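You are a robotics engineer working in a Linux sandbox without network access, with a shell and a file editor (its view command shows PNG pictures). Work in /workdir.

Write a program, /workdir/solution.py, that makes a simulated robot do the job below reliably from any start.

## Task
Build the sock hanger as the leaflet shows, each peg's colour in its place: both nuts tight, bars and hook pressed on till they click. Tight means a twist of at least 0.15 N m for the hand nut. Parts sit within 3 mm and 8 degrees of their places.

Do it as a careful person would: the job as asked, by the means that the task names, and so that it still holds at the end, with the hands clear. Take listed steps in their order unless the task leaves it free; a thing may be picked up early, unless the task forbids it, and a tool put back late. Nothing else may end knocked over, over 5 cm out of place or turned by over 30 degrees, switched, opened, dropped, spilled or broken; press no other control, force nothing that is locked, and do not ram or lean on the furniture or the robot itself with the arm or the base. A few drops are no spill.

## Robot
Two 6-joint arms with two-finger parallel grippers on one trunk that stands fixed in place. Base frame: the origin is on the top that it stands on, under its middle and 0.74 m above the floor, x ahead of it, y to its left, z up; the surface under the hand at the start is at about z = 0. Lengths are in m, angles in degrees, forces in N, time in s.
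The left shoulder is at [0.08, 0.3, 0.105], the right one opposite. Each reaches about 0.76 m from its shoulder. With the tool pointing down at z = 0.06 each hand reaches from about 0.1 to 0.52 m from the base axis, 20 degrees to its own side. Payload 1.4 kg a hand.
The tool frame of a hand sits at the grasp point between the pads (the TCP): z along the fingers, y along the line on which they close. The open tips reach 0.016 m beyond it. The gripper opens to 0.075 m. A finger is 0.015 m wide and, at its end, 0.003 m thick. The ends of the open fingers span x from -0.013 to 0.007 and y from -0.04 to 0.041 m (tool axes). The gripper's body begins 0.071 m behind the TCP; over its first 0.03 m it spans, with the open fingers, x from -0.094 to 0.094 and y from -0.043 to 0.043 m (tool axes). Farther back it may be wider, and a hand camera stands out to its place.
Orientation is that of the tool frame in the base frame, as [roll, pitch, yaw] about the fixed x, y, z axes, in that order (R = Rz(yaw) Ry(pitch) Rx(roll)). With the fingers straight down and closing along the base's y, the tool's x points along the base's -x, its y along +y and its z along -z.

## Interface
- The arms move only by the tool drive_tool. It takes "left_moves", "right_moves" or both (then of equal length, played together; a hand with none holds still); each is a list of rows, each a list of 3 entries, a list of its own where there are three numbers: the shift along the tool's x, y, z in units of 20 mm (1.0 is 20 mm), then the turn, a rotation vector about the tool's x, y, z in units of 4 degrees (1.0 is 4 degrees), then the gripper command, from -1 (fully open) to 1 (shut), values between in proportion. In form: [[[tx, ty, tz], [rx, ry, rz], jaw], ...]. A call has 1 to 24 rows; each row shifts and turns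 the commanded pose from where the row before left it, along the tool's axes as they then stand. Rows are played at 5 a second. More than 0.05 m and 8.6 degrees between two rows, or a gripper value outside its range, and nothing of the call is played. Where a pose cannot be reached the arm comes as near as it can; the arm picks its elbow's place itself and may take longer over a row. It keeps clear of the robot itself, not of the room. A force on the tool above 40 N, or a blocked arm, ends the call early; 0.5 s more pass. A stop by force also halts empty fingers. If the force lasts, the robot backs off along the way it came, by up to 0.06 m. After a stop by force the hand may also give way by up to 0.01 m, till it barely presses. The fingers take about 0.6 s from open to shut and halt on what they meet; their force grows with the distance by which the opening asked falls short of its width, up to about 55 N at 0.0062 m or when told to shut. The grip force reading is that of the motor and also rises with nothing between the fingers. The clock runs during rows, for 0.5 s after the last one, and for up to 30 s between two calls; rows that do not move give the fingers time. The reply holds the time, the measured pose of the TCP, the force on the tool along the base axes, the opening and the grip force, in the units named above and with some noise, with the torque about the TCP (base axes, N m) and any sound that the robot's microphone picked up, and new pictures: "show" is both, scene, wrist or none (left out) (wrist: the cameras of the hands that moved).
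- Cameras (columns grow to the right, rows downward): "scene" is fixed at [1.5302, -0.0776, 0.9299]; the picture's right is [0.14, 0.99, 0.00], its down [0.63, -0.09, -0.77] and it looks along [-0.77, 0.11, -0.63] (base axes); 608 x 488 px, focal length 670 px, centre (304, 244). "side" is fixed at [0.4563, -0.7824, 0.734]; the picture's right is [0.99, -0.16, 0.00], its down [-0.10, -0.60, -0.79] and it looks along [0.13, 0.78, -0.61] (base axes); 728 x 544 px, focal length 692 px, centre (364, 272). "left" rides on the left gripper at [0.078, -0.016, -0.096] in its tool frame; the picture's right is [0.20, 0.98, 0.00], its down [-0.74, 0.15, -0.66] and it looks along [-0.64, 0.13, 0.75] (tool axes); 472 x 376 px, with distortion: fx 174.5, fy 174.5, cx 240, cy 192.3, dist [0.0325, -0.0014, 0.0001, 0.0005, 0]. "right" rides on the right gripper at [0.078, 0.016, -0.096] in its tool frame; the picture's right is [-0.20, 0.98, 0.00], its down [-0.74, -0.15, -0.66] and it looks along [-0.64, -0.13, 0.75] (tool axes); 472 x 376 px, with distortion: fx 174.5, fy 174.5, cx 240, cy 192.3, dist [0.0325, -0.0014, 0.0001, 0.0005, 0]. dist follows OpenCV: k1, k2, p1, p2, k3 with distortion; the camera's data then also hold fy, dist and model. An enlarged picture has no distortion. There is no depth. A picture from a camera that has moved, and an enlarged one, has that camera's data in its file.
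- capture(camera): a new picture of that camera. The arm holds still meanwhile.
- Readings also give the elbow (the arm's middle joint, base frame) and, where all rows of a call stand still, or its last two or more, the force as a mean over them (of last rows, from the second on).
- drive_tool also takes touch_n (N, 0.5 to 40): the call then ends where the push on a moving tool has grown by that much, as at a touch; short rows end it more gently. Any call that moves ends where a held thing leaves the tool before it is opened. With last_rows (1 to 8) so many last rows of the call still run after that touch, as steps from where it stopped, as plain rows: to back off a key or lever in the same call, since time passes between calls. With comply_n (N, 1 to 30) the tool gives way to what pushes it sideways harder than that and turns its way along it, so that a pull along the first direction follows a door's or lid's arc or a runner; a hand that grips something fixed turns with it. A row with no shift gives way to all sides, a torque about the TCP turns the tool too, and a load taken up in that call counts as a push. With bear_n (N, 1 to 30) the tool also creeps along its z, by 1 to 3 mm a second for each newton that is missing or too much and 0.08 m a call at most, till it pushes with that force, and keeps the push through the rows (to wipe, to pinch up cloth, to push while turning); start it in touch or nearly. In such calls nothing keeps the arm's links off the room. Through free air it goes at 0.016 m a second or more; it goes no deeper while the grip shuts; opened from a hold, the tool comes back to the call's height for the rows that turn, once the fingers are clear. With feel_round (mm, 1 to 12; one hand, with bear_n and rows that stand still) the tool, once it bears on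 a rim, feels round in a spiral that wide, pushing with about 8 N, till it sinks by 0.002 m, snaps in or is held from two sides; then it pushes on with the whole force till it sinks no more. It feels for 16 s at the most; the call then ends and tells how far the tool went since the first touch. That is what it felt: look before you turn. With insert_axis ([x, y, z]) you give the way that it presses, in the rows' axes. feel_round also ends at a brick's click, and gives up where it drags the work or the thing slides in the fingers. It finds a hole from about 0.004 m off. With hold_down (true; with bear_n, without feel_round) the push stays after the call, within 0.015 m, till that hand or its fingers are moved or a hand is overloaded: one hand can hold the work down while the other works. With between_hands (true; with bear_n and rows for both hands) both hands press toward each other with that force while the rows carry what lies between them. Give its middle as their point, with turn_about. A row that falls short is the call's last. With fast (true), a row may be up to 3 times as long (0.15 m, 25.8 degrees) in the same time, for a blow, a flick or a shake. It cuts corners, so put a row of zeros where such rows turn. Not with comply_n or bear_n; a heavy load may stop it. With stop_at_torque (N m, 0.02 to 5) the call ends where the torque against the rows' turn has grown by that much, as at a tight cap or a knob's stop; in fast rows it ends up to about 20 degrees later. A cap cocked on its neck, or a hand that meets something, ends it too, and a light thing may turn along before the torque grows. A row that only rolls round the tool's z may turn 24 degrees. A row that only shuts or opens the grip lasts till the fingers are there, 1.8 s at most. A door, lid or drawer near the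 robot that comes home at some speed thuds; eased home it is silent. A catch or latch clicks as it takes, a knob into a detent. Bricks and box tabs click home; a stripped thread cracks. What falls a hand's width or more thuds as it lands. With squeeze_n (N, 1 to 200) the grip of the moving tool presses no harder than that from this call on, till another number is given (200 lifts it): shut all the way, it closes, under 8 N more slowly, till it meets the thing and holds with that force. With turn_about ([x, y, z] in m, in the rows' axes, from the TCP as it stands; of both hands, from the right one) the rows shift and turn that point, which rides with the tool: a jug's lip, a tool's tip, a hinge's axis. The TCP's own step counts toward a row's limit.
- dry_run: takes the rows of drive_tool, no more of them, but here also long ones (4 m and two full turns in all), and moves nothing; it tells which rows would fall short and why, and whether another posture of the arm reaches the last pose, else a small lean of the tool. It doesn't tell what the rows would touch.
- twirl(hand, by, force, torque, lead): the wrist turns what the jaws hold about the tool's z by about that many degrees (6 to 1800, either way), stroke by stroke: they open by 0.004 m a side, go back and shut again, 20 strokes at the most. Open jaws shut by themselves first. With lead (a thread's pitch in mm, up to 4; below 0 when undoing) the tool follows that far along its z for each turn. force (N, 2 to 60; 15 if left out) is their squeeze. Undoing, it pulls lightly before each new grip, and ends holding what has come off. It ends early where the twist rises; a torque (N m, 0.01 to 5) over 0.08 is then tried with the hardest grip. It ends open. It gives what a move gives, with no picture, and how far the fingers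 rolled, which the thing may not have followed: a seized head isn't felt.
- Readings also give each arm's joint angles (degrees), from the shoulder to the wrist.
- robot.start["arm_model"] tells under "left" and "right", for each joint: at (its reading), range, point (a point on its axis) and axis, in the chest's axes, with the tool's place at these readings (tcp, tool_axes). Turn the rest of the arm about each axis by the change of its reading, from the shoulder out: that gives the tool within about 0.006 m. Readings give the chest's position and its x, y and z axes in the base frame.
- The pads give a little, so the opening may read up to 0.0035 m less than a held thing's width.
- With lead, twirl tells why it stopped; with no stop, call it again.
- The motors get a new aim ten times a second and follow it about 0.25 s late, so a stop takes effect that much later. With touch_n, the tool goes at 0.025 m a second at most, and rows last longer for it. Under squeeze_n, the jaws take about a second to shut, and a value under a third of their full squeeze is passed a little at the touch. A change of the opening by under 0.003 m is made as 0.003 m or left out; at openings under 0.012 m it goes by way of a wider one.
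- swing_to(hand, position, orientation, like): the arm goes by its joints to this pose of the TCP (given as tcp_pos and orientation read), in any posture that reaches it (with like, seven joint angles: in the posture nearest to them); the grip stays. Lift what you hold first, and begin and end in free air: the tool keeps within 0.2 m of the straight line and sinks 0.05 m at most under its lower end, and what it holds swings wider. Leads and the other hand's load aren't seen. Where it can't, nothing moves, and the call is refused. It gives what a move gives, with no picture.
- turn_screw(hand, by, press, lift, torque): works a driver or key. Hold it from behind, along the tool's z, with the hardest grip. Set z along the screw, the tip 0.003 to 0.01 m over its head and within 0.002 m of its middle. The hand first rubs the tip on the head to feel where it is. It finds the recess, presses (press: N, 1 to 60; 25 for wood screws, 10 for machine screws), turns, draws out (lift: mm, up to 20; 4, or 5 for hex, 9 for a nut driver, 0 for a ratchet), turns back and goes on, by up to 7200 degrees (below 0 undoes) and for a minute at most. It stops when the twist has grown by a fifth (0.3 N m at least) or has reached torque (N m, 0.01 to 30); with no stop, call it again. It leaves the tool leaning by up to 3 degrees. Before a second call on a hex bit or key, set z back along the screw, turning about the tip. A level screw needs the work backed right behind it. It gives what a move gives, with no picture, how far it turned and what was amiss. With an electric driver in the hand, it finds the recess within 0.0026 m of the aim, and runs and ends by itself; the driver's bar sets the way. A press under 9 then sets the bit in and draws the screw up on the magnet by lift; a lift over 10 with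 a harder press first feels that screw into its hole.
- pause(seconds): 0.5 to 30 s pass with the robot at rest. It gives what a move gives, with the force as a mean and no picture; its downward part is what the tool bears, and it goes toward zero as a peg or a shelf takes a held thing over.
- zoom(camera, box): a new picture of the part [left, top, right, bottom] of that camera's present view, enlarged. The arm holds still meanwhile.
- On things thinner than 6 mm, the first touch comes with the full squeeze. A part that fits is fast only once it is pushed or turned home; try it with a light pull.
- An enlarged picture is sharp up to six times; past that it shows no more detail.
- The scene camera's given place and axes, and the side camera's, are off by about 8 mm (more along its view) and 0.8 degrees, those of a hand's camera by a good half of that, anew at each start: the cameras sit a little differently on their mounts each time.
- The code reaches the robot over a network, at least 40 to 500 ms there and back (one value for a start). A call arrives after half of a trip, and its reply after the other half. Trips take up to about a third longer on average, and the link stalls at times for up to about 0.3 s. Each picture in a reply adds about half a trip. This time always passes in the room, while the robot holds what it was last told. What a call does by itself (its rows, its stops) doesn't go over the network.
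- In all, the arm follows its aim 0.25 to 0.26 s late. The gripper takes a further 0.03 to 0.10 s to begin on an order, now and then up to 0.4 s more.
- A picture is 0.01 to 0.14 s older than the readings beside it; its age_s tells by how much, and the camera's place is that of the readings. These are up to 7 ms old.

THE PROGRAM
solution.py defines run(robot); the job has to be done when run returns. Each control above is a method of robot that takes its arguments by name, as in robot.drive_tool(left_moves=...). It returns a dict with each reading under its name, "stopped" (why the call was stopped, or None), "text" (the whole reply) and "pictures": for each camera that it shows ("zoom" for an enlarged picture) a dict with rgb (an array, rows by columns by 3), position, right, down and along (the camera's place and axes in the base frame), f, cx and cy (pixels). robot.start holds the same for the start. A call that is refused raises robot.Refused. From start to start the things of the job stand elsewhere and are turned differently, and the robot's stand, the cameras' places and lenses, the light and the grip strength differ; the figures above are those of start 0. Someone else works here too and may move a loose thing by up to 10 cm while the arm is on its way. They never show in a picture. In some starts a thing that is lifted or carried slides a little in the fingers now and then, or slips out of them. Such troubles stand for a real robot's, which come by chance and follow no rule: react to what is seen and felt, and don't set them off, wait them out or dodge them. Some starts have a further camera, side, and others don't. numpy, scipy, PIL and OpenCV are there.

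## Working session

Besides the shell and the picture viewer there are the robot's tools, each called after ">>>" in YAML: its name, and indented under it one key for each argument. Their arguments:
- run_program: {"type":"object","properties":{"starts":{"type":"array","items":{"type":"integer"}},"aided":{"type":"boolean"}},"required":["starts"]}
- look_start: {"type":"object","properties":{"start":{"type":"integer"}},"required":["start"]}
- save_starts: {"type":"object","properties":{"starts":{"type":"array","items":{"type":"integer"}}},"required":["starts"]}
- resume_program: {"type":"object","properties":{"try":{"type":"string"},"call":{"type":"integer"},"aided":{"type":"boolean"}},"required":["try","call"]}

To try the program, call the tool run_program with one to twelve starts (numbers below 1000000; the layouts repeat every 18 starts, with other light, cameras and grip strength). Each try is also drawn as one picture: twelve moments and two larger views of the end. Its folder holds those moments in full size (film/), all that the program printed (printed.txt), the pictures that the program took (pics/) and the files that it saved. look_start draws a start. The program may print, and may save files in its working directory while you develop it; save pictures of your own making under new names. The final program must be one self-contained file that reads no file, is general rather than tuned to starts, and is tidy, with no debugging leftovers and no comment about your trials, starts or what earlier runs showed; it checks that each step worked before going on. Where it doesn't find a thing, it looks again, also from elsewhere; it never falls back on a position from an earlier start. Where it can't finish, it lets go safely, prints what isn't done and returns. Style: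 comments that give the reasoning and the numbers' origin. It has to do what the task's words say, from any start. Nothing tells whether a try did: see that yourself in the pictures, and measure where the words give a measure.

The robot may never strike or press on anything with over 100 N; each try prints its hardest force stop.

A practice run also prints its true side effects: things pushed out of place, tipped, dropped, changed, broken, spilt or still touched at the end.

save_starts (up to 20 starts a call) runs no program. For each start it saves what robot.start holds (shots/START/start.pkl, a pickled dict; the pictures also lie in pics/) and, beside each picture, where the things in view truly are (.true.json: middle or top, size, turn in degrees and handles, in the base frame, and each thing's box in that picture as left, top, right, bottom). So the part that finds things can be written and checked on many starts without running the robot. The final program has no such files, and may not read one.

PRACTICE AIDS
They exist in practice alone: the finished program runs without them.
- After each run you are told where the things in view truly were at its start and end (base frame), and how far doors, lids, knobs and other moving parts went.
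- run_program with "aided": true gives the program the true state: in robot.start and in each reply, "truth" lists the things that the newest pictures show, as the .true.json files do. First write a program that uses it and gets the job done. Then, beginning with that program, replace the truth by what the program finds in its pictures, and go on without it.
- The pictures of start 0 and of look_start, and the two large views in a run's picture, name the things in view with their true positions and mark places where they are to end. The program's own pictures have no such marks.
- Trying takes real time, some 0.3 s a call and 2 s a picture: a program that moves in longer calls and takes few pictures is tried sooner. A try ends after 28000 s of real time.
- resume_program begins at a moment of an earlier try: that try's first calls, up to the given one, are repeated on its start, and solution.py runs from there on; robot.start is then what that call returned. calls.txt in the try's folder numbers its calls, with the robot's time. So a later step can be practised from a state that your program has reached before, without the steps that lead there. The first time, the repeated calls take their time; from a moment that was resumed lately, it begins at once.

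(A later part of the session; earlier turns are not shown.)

```bash
cd /workdir; cat src/80_handling.py | sed -n 1,420p
```

```text
# ---------------------------------------------------------------- taking and placing

def opening_for(width):
    return max(width + 14 * MM, 0.02)


class Hold:
    """A way to hold a part, in the part's frame: the tool's pose once the jaws are shut (T), while they are
    open (reach) and, unless it comes from above, before it goes in (hover); and the part's width there."""

    def __init__(self, T, width, cost=0.0, reach=None, hover=None):
        self.T, self.width, self.cost, self.hover = T, width, cost, hover
        self.reach, self.opening = T if reach is None else reach, opening_for(width)


def fingertip(point, heading, tilt):
    """The tool's pose that has the fingers' lowest corner at this point (mm)."""
    return pose(pointing(heading * DEG, tilt * DEG), point * MM) @ shift(-6 * MM, 0, -TIP * MM)


def grasp(point, heading, tilt):
    """Steep fingers cover more of a part when their corner lies back a little, flat ones when it lies ahead."""
    return fingertip(point + rot_z(heading * DEG)[:, 0] * 0.2 * (tilt - 45), heading, tilt)


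def places(x, y, z, turns=(0, 180)):
    return [pose(rot_z(turn * DEG), np.array([x, y, z]) * MM) for turn in turns]


def holds(point, width, headings, cost=0.0, askew=(0,), tilts=range(11, 72, 3)):
    """Holds at a point of a part. Coming a little askew adds to the reach; the jaws then turn the part."""
    return [Hold(grasp(point, h, t), width * MM, cost + 0.03 * abs(t - 35) + 0.15 * abs(a), grasp(point, h + a, t))
            for h in headings for a in askew for t in tilts]


def leaflet_holds():
    """Holds on the board's top edge, with the fingers slanting along it."""
    out = []
    for tilt in range(56, 76, 3):
        for x in range(-40, 41, 10):
            T = pose(pointing(0, tilt * DEG), np.array([x, -BOARD / 2, LEAFLET_SLOPE - 12]) * MM)
            hover = shift(0, -0.003, 0.03) @ T @ pose(rot_y(-5 * DEG) @ rot_z(-12 * DEG))
            out.append(Hold(LEAFLET_BOARD @ T, BOARD * MM, 0.02 * abs(x) + 0.02 * tilt, hover=LEAFLET_BOARD @ hover))
            out[-1].opening = 0.045
    return out


def bar_holds():
    """Beside the hub, so that the fingers stay clear of the spine, or by an eye where the arm is too short
    for that. With flat fingers on an eye, the hand's camera looks along the bar and can't see the hub."""
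    out = []
    for side, (y, width, askew) in itertools.product((-1, 1), ((26, 12.9, 6), (37, 12.9, 6), (48, 12.9, 6), (85, 19.7, 18))):
        for tilts, cost in ((range(11, 51, 3), y / 60), (range(53, 72, 3), y / 60 + 1.5 * (y > BAR_EYE))):
            out += holds(np.array([0, side * y, 2]), width, [-side * 90], cost, range(-askew, askew + 1, 3), tilts)
    return out


def peg_holds():
    """The flatter the fingers, the more a pull on them bends the wrist. That can wedge a peg in its slot
    if it tips the peg across its width, where it has least play."""
    point, askew = np.array([0, 0, 2]), (0, -5, 5)
    narrow = holds(point, 13.7, (-90, 90), askew=askew)
    for hold in narrow:
        hold.cost += 0.6 * max(0.0, 121 - lean_of(hold.T) / DEG)
    return narrow + holds(point, 23.6, (0, 180), askew=askew, tilts=range(11, 81, 3))


def round_holds(floor, width, headings=range(0, 360, 10)):
    return holds(np.array([0, 0, floor]), width, headings)


HOLDS = {'bar': bar_holds(), 'post': round_holds(22, 15), 'nut': round_holds(8, 22), 'leaflet': leaflet_holds(),
         'hook': round_holds(4, 22, [h + turn for h in (0, 180) for turn in range(-30, 31, 10)]),
         **dict.fromkeys(COLOURS, peg_holds())}
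PRESS_HOLDS = {'bar': [Hold(grasp(np.array([0, 0, 5]), heading, tilt), 17 * MM, 0.12 * abs(tilt))
                       for heading in (-90, 90) for tilt in range(-12, 66, 3)], 'hook': HOLDS['hook']}

# Where a fallen part can be pinched: a point (mm), the line along which the jaws close, and the width there.
ALL_ROUND = turns(2, np.arange(0, 180, 10) * DEG)[:, :, 0]
PINCHES = {'nut': [((0, 0, 15), line, 22) for line in ALL_ROUND],
           'post': [((0, 0, 30), line, 15) for line in ALL_ROUND],
           'hook': [((0, 0, 12), line, 22) for line in ALL_ROUND],
           'bar': [((0, y, 7), line, width) for y in (-48, -26, 26, 48) for line, width in (((1, 0, 0), 12.9), (UP, BEAM))],
           **dict.fromkeys(COLOURS, [((0, 0, z), line, width) for z, thick, wide in ((10, 13.7, 23.6), (-13, 10.3, 17.3), (-42, 10.3, 13))
                                     for line, width in (((1, 0, 0), thick), ((0, 1, 0), wide))])}


def fallen_holds(part):
    """Holds from above on a part that lies anyhow, with the fingertips 2 mm off the ground."""
    up, out = part.world()[2, :3], []
    for (point, line, width), side in itertools.product(PINCHES[part.name], (-1, 1)):
        line = side * np.array(line)
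        top, slant = unit(up - (up @ line) * line), abs(up @ line)
        tips = cube((0, 0, TIP * MM), (6 * MM, opening_for(width * MM) / 2, 0))
        for tilt in range(-42, 67, 3) if slant < 0.4 else ():
            T = pose(np.c_[np.cross(line, top), line, top] @ pointing(0, tilt * DEG), np.array(point) * MM) @ shift(z=(6 - TIP) * MM)
            T[:3, 3] += top * max(0.0, part.shape.lowest(up) + 2 * MM - (apply(T, tips) @ up).min())
            out.append(Hold(T, width * MM, 6 * slant + 0.02 * abs(tilt - 15)))
    return out


NUT_OPENING = 0.034
APPROACH = 15 * MM
PROUD = {'bar': 7, 'nut': 10, 'hook': 9}  # mm; how far above its place a part may sit before it is driven home
FAIR_COST = dict.fromkeys(COLOURS, 12)  # a dearer way is compared with ways that change the grip


class Push:
    """An arm that pushes what it grips straight down, at a point, and turns it back if it sits askew."""

    SINKING = 8 * MM  # the foam tray mostly gives way by this much at about 3 N, and then is firm

    def __init__(self, arm, point, askew):
        self.arm, self.start, self.point = arm, shift(*point), apply(inv(arm.hand.T), point)
        self.tool, self.force, self.snapped = pose(rot_z(-askew)) @ inv(self.start) @ arm.hand.T, 0.0, False
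        self.most = arm.strength(arm.q, self.point)

    def sunk(self):
        return self.start[2, 3] - apply(self.arm.hand.T, self.point)[2]

    def to(self, force, rock=(0, 0, 0)):
        arm = self.arm
        sinking = np.clip(self.sunk(), 0, 2 * self.SINKING) if self.force > 3 < force else min(force / 4, 1) * self.SINKING
        self.force = min(force, self.most)
        arm.bear(self.force * UP, self.point)
        reply = arm.nudge(shift(z=-sinking) @ self.start @ pose(rot_exp(rock)) @ self.tool, free=False)
        self.snapped |= 'snap' in reply.get('heard', '')
        say('  push', arm.side, round(self.force, 1), (apply(arm.hand.T, self.point) - self.start[:3, 3]) @ KIT[:3, :3] * 1e3, rot_log((arm.hand.T @ inv(self.tool))[:3, :3]) @ KIT[:3, :3] / DEG, arm.force, (arm.aim - arm.q) / DEG if arm.aim is not None else None)
        if reply['stopped']:
            self.most = max(15, 0.93 * self.force)

    def home(self, fast):
        """The least twist on a push fit makes it bind, so the hand rocks round as the force grows."""
        for step in range(28):
            if not self.snapped and not fast:
                self.to(min(7 + 3 * step, 11 + step), rot_z(2.4 * step)[:, 0] * 2 * DEG)
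        while self.force > 4:
            self.to(max(4, self.force - 8))


class Station:
    """A pose of a part on a base frame, where it can be taken or left. It goes in straight down,
    first meets the base `entry` above that pose, and is let go `drop` above it."""

    def __init__(self, base, goal, entry=0.0, drop=0.0, cost=0.0, part=None):
        self.base, self.goal, self.entry, self.drop, self.cost, self.part = base, goal, entry, drop, cost, part
        self.rise = entry - drop + APPROACH

    def world(self):
        return self.base.world() @ shift(z=self.drop) @ self.goal


def upright(part):
    return lean_of(part.world()) < 35 * DEG


def station_of(part):
    """A peg hangs deep in its slot, and whatever is up on the spine may sit on a stud."""
    deep = PEG_LENGTH - 7 if part.name in COLOURS and upright(part) else 15 * (part.world()[2, 3] > 0.08 or part.name == 'leaflet')
    return Station(part.parent, part.T, deep * MM, part=part)


class Handling(Finder):
    def __init__(self, robot):
        super().__init__(robot)
        self.ends, self.fast = {}, set()  # where each part belongs, and which ones have been driven home

    # --- planning

    def strain(self, arm, tools):
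        """A cost for working at the first of some poses and passing the others, in batches. It grows near
        a joint's stop, and as the elbow straightens: under some 27 degrees the arm scatters and quivers."""
        joints = arm.joints(tools)
        margins = np.maximum(arm.kin.margin(joints), 1e-9)
        margin = np.minimum(margins[..., 0], margins.min(-1) + 4 * DEG)
        cost = (6 * DEG / margin) ** 2 + (38 * DEG / crook(joints).min(-1)) ** 4
        possible = margins > 1e-9
        for point in arm.extremes:
            possible &= tools[..., 2, :3] @ point + tools[..., 2, 3] > 0
        return np.where(possible.all(-1), cost, np.inf)

    def full_strain(self, arm, station, hold, moved=()):
        """The same for one hold at one station, with a cost for coming near things."""
        T = station.world()
        tool = T @ (hold.reach if station.part else hold.T)
        tools = np.array([tool, arm.hover(tool) if hold.hover is None else T @ hold.hover, shift(z=station.rise) @ tool])
        cost = self.strain(arm, tools)
        if cost == math.inf or (station.part and station.part.shape.gap(apply(hold.T, arm.skin(hold.width + 4 * MM))).min() < MM):
            return math.inf
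        ignore = ([station.part] if station.part else list(moved)) + self.other(arm).bodies()
        gap = self.gaps(arm, arm.joints(tools), hold.opening, ignore, reach=0.012).min()
        if gap <= 0 or self.gaps(arm, arm.joints(tools[:1]), hold.width, ignore, reach=MM).min() <= 0:
            return math.inf
        return cost + (4 * MM / gap) ** 2

    def plan(self, parts, ends, holds, relays=(), arms=None):
        """The cheapest way to bring one of the parts to one of the ends, with up to two changes of grip at
        the relays. Returns its cost and its first leg: arm, start, hold and end. Gaps take long to work out,
        so this is done only along the way that looks best so far."""
        stations = [station_of(part) for part in parts] + ends + list(relays)
        kinds = np.repeat([0, 1, 2], [len(parts), len(ends), len(relays)])
        grips = list(itertools.product(arms or self.arms, holds))
        Ts = np.array([station.world() for station in stations])[:, None]
        tools = np.where(kinds[:, None, None, None], Ts @ [hold.T for hold in holds], Ts @ [hold.reach for hold in holds])
        cost = np.hstack([self.strain(arm, tools[:, :, None]) + 0.1 for arm in arms or self.arms]).astype(np.float32)
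        # A peg that is held by its legs goes into nothing.
        cost[np.ix_([s.entry > 0 and not s.part for s in stations], [hold.T[2, 3] < 0 for _, hold in grips])] = np.inf
        of_station, of_grip = (np.array(costs, np.float32) for costs in ([s.cost for s in stations], [h.cost for _, h in grips]))
        sure = set()
        while len(sure) < 4000:
            to_go, legs = np.where(kinds == 1, of_station, np.inf), []
            for _ in range(3 if len(relays) else 1):
                leaving = cost + to_go[:, None]
                taking = cost + (leaving.min(0) + of_grip)
                legs.append((taking.min(1), taking.argmin(1), leaving.argmin(0)))
                to_go = np.where(kinds == 2, legs[-1][0] + of_station, np.inf)
            total, last, at = min((leg[0][i], count, i) for count, leg in enumerate(legs) for i in range(len(parts)))
            if total == math.inf:
                break
            way = []
            for _, grip, end in legs[last::-1]:
                way += [(at, grip[at]), (end[grip[at]], grip[at])]
                at = way[-1][0]
            if sure.issuperset(way):
                arm, hold = grips[way[0][1]]
                say('plan', parts[0].name, round(total, 1), len(sure), [(grips[g][0].side, (pose_step(self.tray.T, stations[i].world())[:3] * 1e3).round().tolist(), tilt(inv(KIT) @ stations[i].world() @ grips[g][1].T)[:2], round(crook(grips[g][0].joints(shift(z=stations[i].rise) @ stations[i].world() @ (grips[g][1].reach if stations[i].part else grips[g][1].T))) / DEG)) for i, g in way])
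                return total, arm, stations[way[0][0]], hold, stations[way[1][0]]
            for i, grip in set(way) - sure:
                cost[i, grip] = self.full_strain(grips[grip][0], stations[i], grips[grip][1], parts * (len(parts) == 1))
            sure.update(way)
        return (math.inf,)

    def spots(self, name, rot, cost=2.5):
        """Places on the mat, free and open from above, for a part with these axes, turned every way."""
        rest = pose(rot, -SHAPES[name].lowest(rot[2]) * UP)
        Ts = np.array([T @ rest for x in range(-340, 341, 40) for y in range(-100, 101, 40) for T in places(x, y, MAT_TOP, range(0, 360, 30))])
        outline = (SKINS[name] @ Ts[:, :3, :3].transpose(0, 2, 1) + Ts[:, None, :3, 3]) * (1, 1, 0)
        points = np.hstack([outline + 0.028 * UP, outline + 0.08 * UP])
        gap = np.min([thing.shape.gap(apply(inv(thing.world()) @ self.tray.T, points)).min(1)
                      for thing in self.things if thing.parent not in (arm.hand for arm in self.arms)], 0)
        return [Station(self.tray, T, cost=cost) for T in Ts[(gap > 0.015) & np.all(np.abs(outline[..., :2]) < (0.365, 0.122), (1, 2))]]

    def relays(self, name):
        """Free places where a part can be left upright for another grip: a rack's slot, or anywhere on the mat."""
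        if name not in COLOURS:
            return self.spots(name, np.eye(3))
        taken = [thing.T[:3, 3] for thing in self.things if thing.parent is self.tray and upright(thing)]
        return [Station(self.tray, seat @ turn, PEG_LENGTH * MM, 4 * MM, 6) for seat in SEATS[name] for turn in places(0, 0, 0)
                if np.linalg.norm(taken - seat[:3, 3], axis=1).min() > 0.02]

    def righting(self, part, ends):
        """A way to stand a fallen part up, perhaps after laying it where that is easier. Failing that,
        it is let go so far turned up that it topples onto its next face."""
        T = inv(self.tray.T) @ part.world()
        axis = unit(np.cross(T[:3, 2] + 0.01 * T[:3, 0], UP))
        toppling, lying = (rot_exp(axis * angle) @ T[:3, :3] for angle in (min(55 * DEG, lean_of(T)), lean_of(T) - 90 * DEG))
        ends = ends + self.relays(part.name) + self.spots(part.name, toppling, 40)
        holds = fallen_holds(part)
        return self.plan([part], ends, holds, self.spots(part.name, lying, 6)) if holds else (math.inf,)

    def way(self, parts, ends):
        name, way = parts[0].name, (math.inf,)
        standing = [part for part in parts if upright(part)]
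        if standing:
            way = self.plan(standing, ends, HOLDS[name])
            if way[0] > FAIR_COST.get(name, 8):
                way = self.plan(standing, ends, HOLDS[name], self.relays(name))
        for part in parts:
            if len(way) == 1:
                way = self.righting(part, ends)
        if len(way) == 1:
            raise Trouble(f'neither arm can take the {name} to its place')
        return way[1:]

    def easiest(self, arm, stations):
        """The station at which the load, as it now is in the hand, can be left with least strain."""
        hold = Hold(inv(arm.load.T), arm.width)
        rough = self.strain(arm, np.reshape([station.world() @ hold.T for station in stations], (-1, 1, 4, 4)))
        rough = np.argsort(rough + [station.cost for station in stations])[:100]
        merit, station = best_of([(-math.inf, None)] + [(-self.full_strain(arm, stations[i], hold) - stations[i].cost, stations[i]) for i in rough])
        if station is None:
            raise Trouble(f'there is no place to leave the {arm.load.name}')
        return station

    # --- taking

    def attach(self, arm, part, hold):
        """The pads centre the part and square it up; along their faces it stays as it lay."""
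        miss = pose_step(part.world() @ hold.reach, arm.hand.T) * (1, 0, 1, 0, 1, 0)
        part.T, part.parent, arm.load, arm.held = inv(step_pose(hold.T, miss)), arm.hand, part, arm.width

    def detach(self, arm, parent):
        part, arm.load = arm.load, None
        part.T, part.parent = inv(parent.world()) @ part.world(), parent
        arm.bear()

    def carrying(self, arm, T):
        """The tool's pose that has the load at T."""
        return T @ inv(arm.load.T)

    def grip(self, arm, part, hold, squeeze=200):
        self.travel(arm, arm.hover(part.world() @ hold.reach), hold.opening)
        region = cube((part.world() @ hold.T)[:3, 3], 0.06)
        loose = part if part.parent is self.tray else self.spine
        level = lean_of(part.T) < 0.5 * DEG
        loose.cov = spine_doubt() if loose is not part else spread((2, 2, 0.5), (0.3, 0.3, 1.5)) if level else spread(2, 3)
        if not self.keep(self.look(arm, region, [loose], None if level or loose is not part else part), part):
            raise Trouble(f'the {part.name} is not where it was')
        T = part.world() @ hold.reach
        arm.slide(arm.raised(T, 5 * MM))
        self.keep(self.look(arm, region, attempts=2))
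        arm.settle(T)
        say('  grip', (arm.hand.T - T)[:3, 3] @ KIT[:3, :3] * 1e3)
        arm.set_jaws(0, squeeze)
        if not -4.2 * MM < arm.width - hold.width < 3 * MM:  # the pads give by up to 3.5 mm
            raise Trouble(f'the jaws did not close on the {part.name}')

    def take(self, arm, start, hold):
        """A peg can wedge in its slot and take the tray along. So it is drawn out in a grip so light that it
        can turn between the pads, and by stages; if the hand stays behind, it is let down again."""
        part, stages = start.part, (0.018, 0.036) if start.entry > 0.03 else ()
        self.grip(arm, part, hold, 8 if stages else 200)
        self.attach(arm, part, hold)
        T = arm.hand.T
        for height in stages:
            arm.slide(shift(z=height) @ T)
            say('  lift', height, (arm.hand.T - T)[:3, 3] @ KIT[:3, :3] * 1e3, pose_step(T, arm.hand.T)[3:] / DEG, arm.force)
            if np.linalg.norm(pose_step(T, arm.hand.T)[3:]) > 4 * DEG:
                arm.slide(T, 0.3, free=False)
                self.detach(arm, start.base)
                raise Trouble(f'the {part.name} sticks in its slot')
        arm.slide(shift(z=start.rise) @ T if start.entry else arm.raised(T, start.rise))
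        if stages:
            arm.set_jaws(0, 200)

    # --- placing

    def watch(self, arm, base, point, doubt=1.0, cameras=1, pressed=False):
        """Finds the load in the hand, and the hand against what is to take it."""
        part, holders = arm.load, base.chain()[:-2]
        base.cov = spread(0.2, (0.1, 0.1, 0.25))
        self.spine.cov = spine_doubt(part) + pressed * spread((0, 0, 1.4), (1, 0.25, 0))
        self.tray.cov = spread((0.2, 0.2, 1.4), 0.05)
        axes = block_diag(part.T[:3, :3], part.T[:3, :3])
        slid = axes.T @ spread((5, 0.5, 5), (1, 9, 1)) @ axes  # it can slide and turn along the pads
        for part.cov, attempts in ((spread(doubt, doubt), 1), (slid + spread(1, 1), 2 if pressed else 4)):
            fit = self.look(arm, cube(point, 0.045), [part] + (holders or [self.tray] * pressed), part, cameras, pressed, attempts)
            if fit.agrees() and fit.shows(part, 0.6):
                return fit
            fit.undo()
        raise Trouble(f'the {part.name} is not seen in the hand')

    def eased(self, arm, T):
        """The tool's pose that has the load at T. A peg's tip has so much play that the peg may lean
        about it, if that eases the arm."""
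        if arm.load.name not in COLOURS:
            return self.carrying(arm, T)
        tip, axis = shift(z=-PEG_LENGTH * MM), arm.load.T[1, :3]
        leans = np.array([0, -1, 1, -2, 2, -3, 3, -4, 4, -5, 5, -6, 6])
        tools = np.array([self.carrying(arm, T @ tip @ pose(rot_exp(axis * lean * DEG)) @ inv(tip)) for lean in leans])
        return tools[np.argmin(self.strain(arm, tools[:, None]) + (leans / (1.5 + abs(axis[0]))) ** 2)]

    def enter(self, arm, end):
        """Lowers the load a little way into its place. Each move scatters by about as much as the
        parts have play, so it may take some tries. The arm is so soft that a miss does no harm,
        and a look shows by how much it missed."""
        part, base, aside, mark = arm.load, end.base, np.zeros(2), np.zeros(2)
        tip = -PEG_LENGTH * MM * UP * (part.name in COLOURS)
        mouth = apply(base.world() @ end.goal, 0.5 * end.entry * UP)

        def over(height):
            """The load keeps the lean that it needs at 7 mm and above."""
            T = self.eased(arm, base.world() @ shift(*aside + mark, end.entry + max(height, 7 * MM)) @ end.goal)
            return shift(*base.world()[:3, 2] * min(height - 7 * MM, 0)) @ T

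        def stands():
            return apply(inv(base.world()) @ part.world(), tip) - apply(end.goal, tip) - end.entry * UP

        def peck(cameras):
            """Where the load is seen to get. The joints trail by about as much as it is to go in, so the aim is
            lowered till the hand has come down, and again if the load is seen to stick in the very mouth."""
            for depth in (7, 11, 15):
                arm.nudge(over(-depth * MM), free=False)
                if stands()[2] < -3.5 * MM or depth == 15:
                    say('  read', stands() * 1e3)
                    fit = self.watch(arm, base, mouth, cameras=cameras, pressed=True)
                    seen = stands()
                    say('  peck', depth, 'seen', seen * 1e3, pose_step(base.world() @ end.goal, part.world())[3:] / DEG, 'base', pose_step(fit.priors[-1], fit.free[-1].T) * MMD)
                    fit.undo()
                    if not -3.5 * MM < seen[2] < -0.7 * MM:
                        break
            return seen

        self.travel(arm, over(APPROACH))
        self.keep(self.watch(arm, base, mouth, 2.5))
        if end.entry == 0:
            return arm.slide(over(-MM), 0.3, free=False)
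        for attempt in range(18):
            # A view can be off by 2 mm, so later tries use all cameras, and their mark spirals outward.
            cameras, mark = 1 + (attempt > 0), 0.65 * MM * math.sqrt(max(attempt - 2, 0)) * rot_z(2.4 * attempt)[:2, 0]
            arm.nudge(over(7 * MM))
            if attempt % 4 == 1 or attempt == 0 or part.name in COLOURS:
                self.keep(self.watch(arm, base, mouth, cameras=cameras))
            say('  over', stands() * 1e3, 'aside', aside * 1e3, 'roll', round(rot_log(self.spine.T[:3, :3])[0] / DEG, 1), 'crook', round(crook(arm.q) / DEG))
            seen = peck(cameras)
            if seen[2] < -3 * MM:
                break
            aside -= np.clip(seen[:2] - mark, -3 * MM, 3 * MM) * max(0.6 - 0.1 * attempt, 0.3)
        else:
            raise Trouble(f'the {part.name} did not go in')
        rest = seen[2] + end.entry - end.drop
        if rest > 10 * MM:
            T = self.carrying(arm, end.world())
            arm.slide(T if arm.kin.margin(arm.joints(T)) > 0 else self.eased(arm, end.world()), 0.3, free=False)
        elif rest > MM:
            arm.nudge(shift(z=-rest) @ arm.hand.T, free=False)
        say('  down', pose_step(base.world() @ end.goal, part.world()) * MMD, arm.force)
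```

```bash
cd /workdir; cat src/80_handling.py | sed -n 420,600p; cat src/85_job.py
```

```text
    def leave(self, arm, end):
        part = arm.load
        self.enter(arm, end)
        self.detach(arm, end.base)
        part.T = end.goal.copy()
        self.back_off(arm, opening_for(arm.held + 2 * MM))
        self.check(arm, part)

    def back_off(self, arm, opening):
        arm.bear()
        arm.set_jaws(max(opening, arm.width))
        with contextlib.suppress(Trouble):
            arm.slide(arm.hover(arm.hand.T))

    def check(self, arm, part):
        """Looks whether a part that was just let go sits about where it is thought to."""
        loose = [self.spine] if self.spine in part.chain() else []
        part.cov = spread((1, 1, 4), 1.5) if loose else standing(1.5, 2) if lean_of(part.T) < DEG else spread(2, 4)
        self.spine.cov = spine_doubt(part)
        fit = self.look(arm, cube(apply(part.world(), part.shape.middle), 0.06), [part] + loose, part)
        say(part.name, pose_step(fit.priors[-1 - len(loose)], part.T) * MMD, 'spine', pose_step(shift(z=.088), self.spine.T) * MMD)
        if not self.keep(fit, part):
            raise Trouble(f'the {part.name} is not where it was left')

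    def sits(self, part, end):
        """Whether a part is at an end: nuts and push fits stay up on their mates till they are driven home."""
        miss = pose_step(end.base.world() @ end.goal, part.world())
        if part.name == 'nut':
            miss[3:] = lean_of(inv(end.base.world()) @ part.world()), 0, 0
        slack = 3 * MM if end.entry else 8 * MM
        return np.hypot(*miss[:2]) < slack and -4 * MM < miss[2] < PROUD.get(part.name, 3) * MM and np.linalg.norm(miss[3:]) < 8 * DEG

    # --- mishaps

    def put_down(self, arm):
        """Lowers whatever the hand holds till it touches, and lets go."""
        if arm.load is not None:
            T = arm.load.world()
            with contextlib.suppress(Trouble):
                arm.slide(shift(z=-T[2, 3] - arm.load.shape.lowest(T[2, :3])) @ arm.hand.T, 0.3, free=False, touch_n=6)
        if arm.load is not None:
            self.detach(arm, ROOM)
        self.back_off(arm, opening_for(arm.held + 0.01))

    def unload(self, arm, stations=()):
        """Draws the load clear of things and leaves it where it can be taken anew, if need be just as it hangs.
        Returns whether it was then seen there."""
        part = arm.load
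        try:
            for _ in range(5):
                if self.gaps(arm, arm.joints()[None], arm.width, load=part).min() < 6 * MM:
                    arm.slide(arm.raised(arm.hand.T, 0.015), 0.3)
            self.leave(arm, self.easiest(arm, list(stations) + self.relays(part.name)))
            return True
        except Trouble as trouble:
            print(trouble)
            say('TROUBLE2', trouble)
        with contextlib.suppress(Trouble):
            if arm.load is not None:
                spot = self.easiest(arm, self.spots(part.name, part.world()[:3, :3]))
                self.travel(arm, self.carrying(arm, shift(z=APPROACH) @ spot.world()))
        self.put_down(arm)
        return False

    def relocate(self, part):
        """Finds a part anew; it may be in its place, or part of the way in."""
        seats = [(end.base, shift(z=height * MM) @ end.goal) for end in self.ends[part] for height in range(PROUD.get(part.name, 1))]
        self.refind(part, seats + [(part.parent, part.T)])

    def bring(self, parts, ends):
        """Brings one of the parts to one of the ends, whatever goes wrong on the way, and returns it."""
        for _ in range(14):
            for part, end in itertools.product(parts, ends):
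                if self.sits(part, end):
                    part.T, part.parent, self.ends[part] = inv(end.base.world()) @ part.world(), end.base, ends
                    return part
            arm, start, hold, end = self.way(parts, ends)
            part = start.part
            parts, self.ends[part] = [part], ends
            try:
                self.rest(self.other(arm))
                self.take(arm, start, hold)
                self.leave(arm, end)
            except Trouble as trouble:
                print(trouble)
                say('TROUBLE', trouble)
                hold.cost += 2  # so that the same mishap isn't met again and again
                if arm.load is None:
                    self.back_off(arm, hold.opening)
                    self.relocate(part)
                elif not self.unload(arm, [Station(start.base, start.goal)] * (start.entry == 0 and lean_of(start.goal) < DEG)):
                    self.relocate(part)
        raise Trouble(f'the {parts[0].name} did not get to its place')

    def restore(self, part):
        """Makes sure that a part which was brought to its place is still there."""
        self.relocate(part)
        self.bring([part], self.ends[part])

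    # --- pressing

    def press_hold(self, arm, part, urge):
        """A hold in which the arm is at ease and, the more so the greater the urge, strong."""
        def merit(hold):
            strain = self.full_strain(arm, Station(part.parent, part.T, -APPROACH, part=part), hold)
            if strain == math.inf:
                return -strain
            return urge * arm.strength(arm.joints(part.world() @ hold.T), inv(hold.T)[:3, 3]) - strain - hold.cost

        best, hold = best_of([(merit(hold), hold) for hold in PRESS_HOLDS[part.name]])
        if best == -math.inf:
            raise Trouble(f'the {arm.side} arm can\'t get at the {part.name} to press it')
        say('press', arm.side, part.name, tilt(hold.T)[:2], round(best, 1), arm.strength(arm.joints(part.world() @ hold.T), inv(hold.T)[:3, 3]), round(crook(arm.joints(part.world() @ hold.T)) / DEG))
        return hold

    def press(self, team, urge):
        """Each arm of a team pushes its part home till it snaps; meanwhile the other one bears down
        a little as a counterweight."""
        pushes, holds = {}, {arm: self.press_hold(arm, part, urge) for arm, part in team.items()}
        for arm in self.arms:
            if arm not in team:
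                self.rest(arm)
        try:
            for arm, part in team.items():
                self.grip(arm, part, holds[arm])
                pushes[part] = Push(arm, apply(part.world(), 0.005 * UP), wrap(yaw_of(part.T), math.pi))
            for force in (1.5, 4):
                for push in pushes.values():
                    push.to(force)
            for part, push in pushes.items():
                push.home(part in self.fast)
            for force in (1.5, 0):
                for push in pushes.values():
                    push.to(force)
        finally:
            self.fast |= {part for part, push in pushes.items() if push.snapped}
            for arm in team:
                arm.bear()
                arm.set_jaws(holds[arm].opening)
            for arm in team:
                self.back_off(arm, holds[arm].opening)

    # --- turning

    def stroke(self, arm, nut, stud):
        """The longest clockwise stroke round a nut, as tool poses about the foot of its stud.
        The wrist can't stand upright this far out, so the slanting hand has to swing round the stud."""
        headings = math.degrees(math.atan2(*(stud - arm.kin.base)[1::-1])) + np.arange(90, -91, -3)
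        best = []
        for tilt in range(35, 61, 5):
            tools = np.array([grasp(np.array([0, 0, PLATE + 11]), heading, tilt) for heading in headings])
            joints = arm.joints(shift(*stud) @ tools)
            free = (arm.kin.margin(joints) > 5 * DEG) & (crook(joints) > 28 * DEG)
            if free.any():
                free[free] = self.gaps(arm, joints[free], NUT_OPENING, [nut] + self.other(arm).bodies(), reach=0.012).min(1) > 4 * MM
            for run in np.split(np.arange(len(tools)), np.nonzero(np.diff(free))[0] + 1):
                if free[run[0]] and len(run) > len(best) + 1:
                    best = tools[run]
        return best

    def turn(self, arm, tools, squeeze, pace, **options):
        """One stroke: grips, turns, opens and swings back. Returns how far it turned, and whether the twist stopped it."""
        arm.settle(tools[0], 2.5 * MM, 3)
        arm.set_jaws(0, squeeze)
        if abs(arm.width - 0.0205) > 2.5 * MM:
            arm.set_jaws(NUT_OPENING)
            raise Trouble('the jaws did not close on the nut')
        start = arm.hand.T
        arm.bear(1.2 * UP)  # else the scatter in height could lift the light hanger off its cradle
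        reply = arm.follow(arm.joints(tools), pace, free=False, **options)
        turned = -yaw_of(arm.hand.T @ inv(start))
        say('  turn', squeeze, round(turned / DEG), arm.width, arm.torque, reply['stopped'], [k for k in reply if k.startswith('stop')])
        arm.bear()
        arm.set_jaws(NUT_OPENING)
        arm.follow(arm.joints(tools[:max(2, round(turned / (3 * DEG)) + 1)][::-1]), 1.25)
        return turned, 'the torque grew' in str(reply['stopped'])


# ---------------------------------------------------------------- the job

def stations(base, goals, entry=0, drops=(0,)):
    """Ends for a part. Letting it go higher up (mm), to slide down the rest, is a last resort."""
    return [Station(base, goal, entry * MM, drop * MM, drop / 7) for goal in goals for drop in drops]


ANY_TURN = range(0, 360, 20)


class Job(Handling):
    leaflet = leaflet_home = None

    # --- the leaflet

    def see_leaflet(self, arm, doubt):
        leaflet = self.leaflet
        leaflet.cov = doubt
        region = cube(apply(leaflet.world(), leaflet.shape.middle), (0.23, 0.23, 0.16))
        if arm.load is None:
            fit = self.fit([(camera, region) for camera in self.fixed + [arm.camera]], [leaflet], self.things)
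        else:
            fit = Fit([self.snap(camera, region) for camera in self.fixed], [leaflet], self.scene(), [leaflet]).solve()
        say('leaflet', pose_step(KIT, leaflet.world()) * MMD)
        return self.keep(fit, leaflet, 0.55)

    def carry_leaflet(self, arm, hold, goal):
        leaflet = self.leaflet
        self.travel(arm, leaflet.T @ hold.hover, hold.opening)
        if not self.see_leaflet(arm, standing(5, 1)):
            raise Trouble('the leaflet is not where it was')
        start = leaflet.T
        arm.slide(start @ hold.reach)
        arm.settle(start @ hold.reach, tries=2)
        arm.set_jaws(0, 200)
        self.attach(arm, leaflet, hold)
        arm.bear(-2.75 * UP, apply(leaflet.T, (0, -0.085, 0.08)))  # its weight, at its centre of mass
        arm.slide(self.carrying(arm, shift(z=0.03) @ start), 0.3, free=False)
        self.see_leaflet(arm, spread(8, 3)) or self.see_leaflet(arm, spread(20, 8))
        self.travel(arm, shift(z=0.06) @ goal @ hold.T, pace=0.6, room=0.025, lean=18 * DEG)
        self.see_leaflet(arm, spread(8, 3)) or self.see_leaflet(arm, spread(20, 8))
        arm.slide(self.carrying(arm, shift(z=0.02) @ goal), 0.3)
        arm.slide(self.carrying(arm, shift(z=-0.002) @ goal), 0.2, free=False)
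        arm.bear()
        arm.nudge(self.carrying(arm, goal), free=False)
        self.detach(arm, ROOM)
        arm.set_jaws(hold.opening)
        leaflet.T = goal.copy()
        arm.slide(goal @ hold.hover)
        if not self.see_leaflet(arm, standing(6, 2)):
            raise Trouble('the leaflet is not where it was left')
        return start

    def move_leaflet(self, goals):
        """Returns where the leaflet stood."""
        arm, first = self.arms[0], self.leaflet.T
        ends = [Station(ROOM, goal, 0.045, cost=2 * rank) for rank, goal in enumerate(goals)]
        self.rest(self.other(arm))
        for attempt in range(4):
            way = self.plan([self.leaflet], ends, HOLDS['leaflet'], arms=[arm])
            if len(way) == 1:
                break
            try:
                self.carry_leaflet(arm, way[3], way[4].goal)
            except Trouble as trouble:
                print(trouble)
                say('TROUBLE', trouble)
                self.put_down(arm)
                self.things.remove(self.leaflet)
                T = self.find_leaflet()
                self.leaflet = self.add('leaflet', self.leaflet.T if T is None else T)
            miss = pose_step(way[4].goal, self.leaflet.T)
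            if np.linalg.norm(miss[:2]) < 0.02 and abs(miss[5]) < 6 * DEG:
                return first
        raise Trouble('the leaflet could not be moved')

    # --- the steps

    def read_leaflet(self):
        for camera in self.fixed:
            self.colours = self.read_colours(camera)
            if self.colours:
                return
        raise Trouble('the leaflet can\'t be read')

    def park_leaflet(self):
        """The leaflet stands between the right arm and the tray, so it waits beside the left arm."""
        self.leaflet_home = self.move_leaflet([pose(rot_z(a * DEG), apply(self.arms[0].base(), (x, y, 0)) * (1, 1, 0)) @ shift(y=0.085) for a, x, y in ((11, 0.152, 0.568), (15, 0.15, 0.575))])

    def return_leaflet(self):
        """If it stood very askew, at the end of the arm's reach, it is set back a little straighter."""
        straighter = pose(rot_z(-0.5 * yaw_of(inv(self.tray.T) @ self.leaflet_home)))
        self.move_leaflet([self.leaflet_home, self.leaflet_home @ shift(y=-0.09) @ straighter @ shift(y=0.09)])
        self.leaflet_home = None

    def set_out_nuts(self):
        """Once the bars are on, an arm gets at a nut only in the gap between the inner bars, on its own side."""
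        nuts = self.named('nut', self.tray)
        for x, y in ((20, 100), (0, -100)):
            nut = min(nuts, key=lambda nut: np.hypot(*(nut.T[:2, 3] / MM - (x, y))))
            nuts.remove(nut)
            if np.hypot(*(nut.T[:2, 3] / MM - (x, y))) > 15:
                self.bring([nut], stations(self.tray, places(x, y, MAT_TOP, ANY_TURN)))

    def put_bars(self):
        clues = []
        for x in (-0.02, 0.2):
            clues += self.hand_clues(self.arms[1:], apply(self.tray.T, (x, 0, 0.05)), 0.13, clues)
        self.bars = [self.bring(self.named('bar', self.tray), stations(self.spine, places(x, 0, 0), TENON_HEIGHT, [3]))
                     for x in (-TENONS[1], -TENONS[0], TENONS[0], TENONS[1])]

    def press_home(self, team):
        for attempt in range(4):
            try:
                self.press(team, 0.5 * (1 + attempt))
                self.refit_tray()
                for arm, part in team.items():
                    part.T[2, 3] = self.ends[part][0].goal[2, 3] if part in self.fast else part.T[2, 3]
                    part.T[:3, :3] = rot_z(round(yaw_of(part.T) / math.pi) * math.pi)
                    self.check(arm, part)
            except Trouble as trouble:
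                print(trouble)
                say('TROUBLE', trouble)
                for part in set(team.values()) - self.fast:
                    self.restore(part)
            if self.fast.issuperset(team.values()):
                return
        raise Trouble('no click was heard')

    def press_bars(self):
        """The spine would tip in its cradle if an outer bar were pressed alone."""
        left, right = self.arms
        for team in ({right: self.bars[3], left: self.bars[0]}, {right: self.bars[2]}, {right: self.bars[1]}):
            self.press_home(team)

    def put_post(self):
        self.bring(self.named('post', self.tray), stations(self.spine, places(0, 0, 0), STUD_HEIGHT, [1]))

    def tighten(self, nut):
        """Runs a nut down in a light grip, counting the turns, and then twists it in a hard one till the
        wrist feels twice the twist that is asked for. The pads hold about 0.01 N m for each newton."""
        def stud():
            return shift(*apply(self.spine.world(), (math.copysign(STUD * MM, nut.T[0, 3]), 0, 0)))

        stroke, arm = max(((self.stroke(arm, nut, stud()[:3, 3]), arm) for arm in self.arms), key=lambda pair: len(pair[0]))
        if len(stroke) < 8:
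            raise Trouble('neither arm can turn the nut')
        to_go, stops, squeeze = (nut.T[2, 3] / MM - PLATE - 0.3) * 2 * math.pi, '', 40  # the pitch is 1 mm
        self.rest(self.other(arm))
        self.travel(arm, arm.hover(stud() @ stroke[0]), NUT_OPENING)
        try:
            for count in range(int(10 * 360 / (3 * len(stroke)))):
                if count % 5 == 0 or stops:
                    nut.cov, self.spine.cov = spread((0.3, 0.3, 1), 0.3), spine_doubt()
                    self.keep(self.look(arm, cube(nut.world()[:3, 3], 0.06), [nut, self.spine]))
                    say('nut', nut.T[:3, 3] * 1e3, round(to_go / DEG))
                if to_go > 0:
                    turned, _ = self.turn(arm, stud() @ stroke, 15, 1.25)
                else:
                    turned, stopped = self.turn(arm, stud() @ stroke, squeeze, 0.8, stop_at_torque=0.3)
                    stops += 'x' if stopped else '-'
                    squeeze += 5 * (to_go < -200 * DEG and not stopped)
                    if stops.endswith('xx') or stops.count('x') == 3:
                        return self.fast.add(nut)
                to_go -= turned
                nut.T[2, 3] = max(PLATE * MM, nut.T[2, 3] - turned / (2 * math.pi) * MM)
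        finally:
            self.back_off(arm, NUT_OPENING)
            self.refit_tray()

    def put_nut(self, side):
        ends = stations(self.spine, places(side * STUD, 0, PLATE, ANY_TURN), STUD_HEIGHT - PLATE, [10])
        nut = self.bring(self.named('nut', self.tray), ends)
        for attempt in range(3):
            try:
                self.tighten(nut)
            except Trouble as trouble:
                print(trouble)
                say('TROUBLE', trouble)
                self.restore(nut)
            if nut in self.fast:
                return
        raise Trouble('the nut did not get tight')

    def put_pegs(self, group):
        for x, y in EYES[group]:
            base, goals = self.spine, places(x, 0, 0)
            if y:
                base = min(self.bars, key=lambda bar: abs(bar.T[0, 3] - x * MM))
                goals = places(0, y * np.sign(base.T[0, 0]), BEAM)
            self.bring(self.named(self.colours[group], self.tray), stations(base, goals, PEG_LENGTH, (4, 11, 18, 25)))

    def put_hook(self):
        ends = stations(self.spine, places(0, 0, COLUMN_TOP, [0]), POST_TOP - COLUMN_TOP, [5])
        self.press_home({self.arms[0]: self.bring(self.named('hook', self.tray), ends)})

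    def finish(self):
        for arm in self.arms:
            self.rest(arm)

    def give_up(self):
        """Leaves things as tidy as they can be left."""
        for arm in self.arms:
            with contextlib.suppress(Trouble):
                if arm.load is not None:
                    (self.put_down if arm.load is self.leaflet else self.unload)(arm)
        with contextlib.suppress(Trouble):
            if self.leaflet_home is not None:
                self.return_leaflet()
        with contextlib.suppress(Trouble):
            self.finish()

    def steps(self):
        """The leaflet goes back before the hook goes on, as the hook would stand in its way."""
        return [('finding the things', self.survey),
                ('reading the leaflet', self.read_leaflet),
                ('moving the leaflet aside', self.park_leaflet),
                ('setting out the nuts', self.set_out_nuts),
                ('setting the bars on the spine', self.put_bars),
                ('pressing the bars home', self.press_bars),
                ('setting the post on the studs', self.put_post),
                ('the first nut', lambda: self.put_nut(1)),
                ('the second nut', lambda: self.put_nut(-1)),
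                ('the outer bars\' pegs', lambda: self.put_pegs(0)),
                ('the inner bars\' pegs', lambda: self.put_pegs(1)),
                ('the spine\'s pegs', lambda: self.put_pegs(2)),
                ('putting the leaflet back', self.return_leaflet),
                ('the hook', self.put_hook),
                ('drawing the hands back', self.finish)]


def run(robot):
    job = Job(robot)
    steps = job.steps()
    try:
        while steps:
            steps[0][1]()
            steps.pop(0)
        print('The hanger is built.')
    except Trouble as trouble:
        print(f'Stopped, as {trouble}. Not done:', ', '.join(what for what, _ in steps))
        job.give_up()
```

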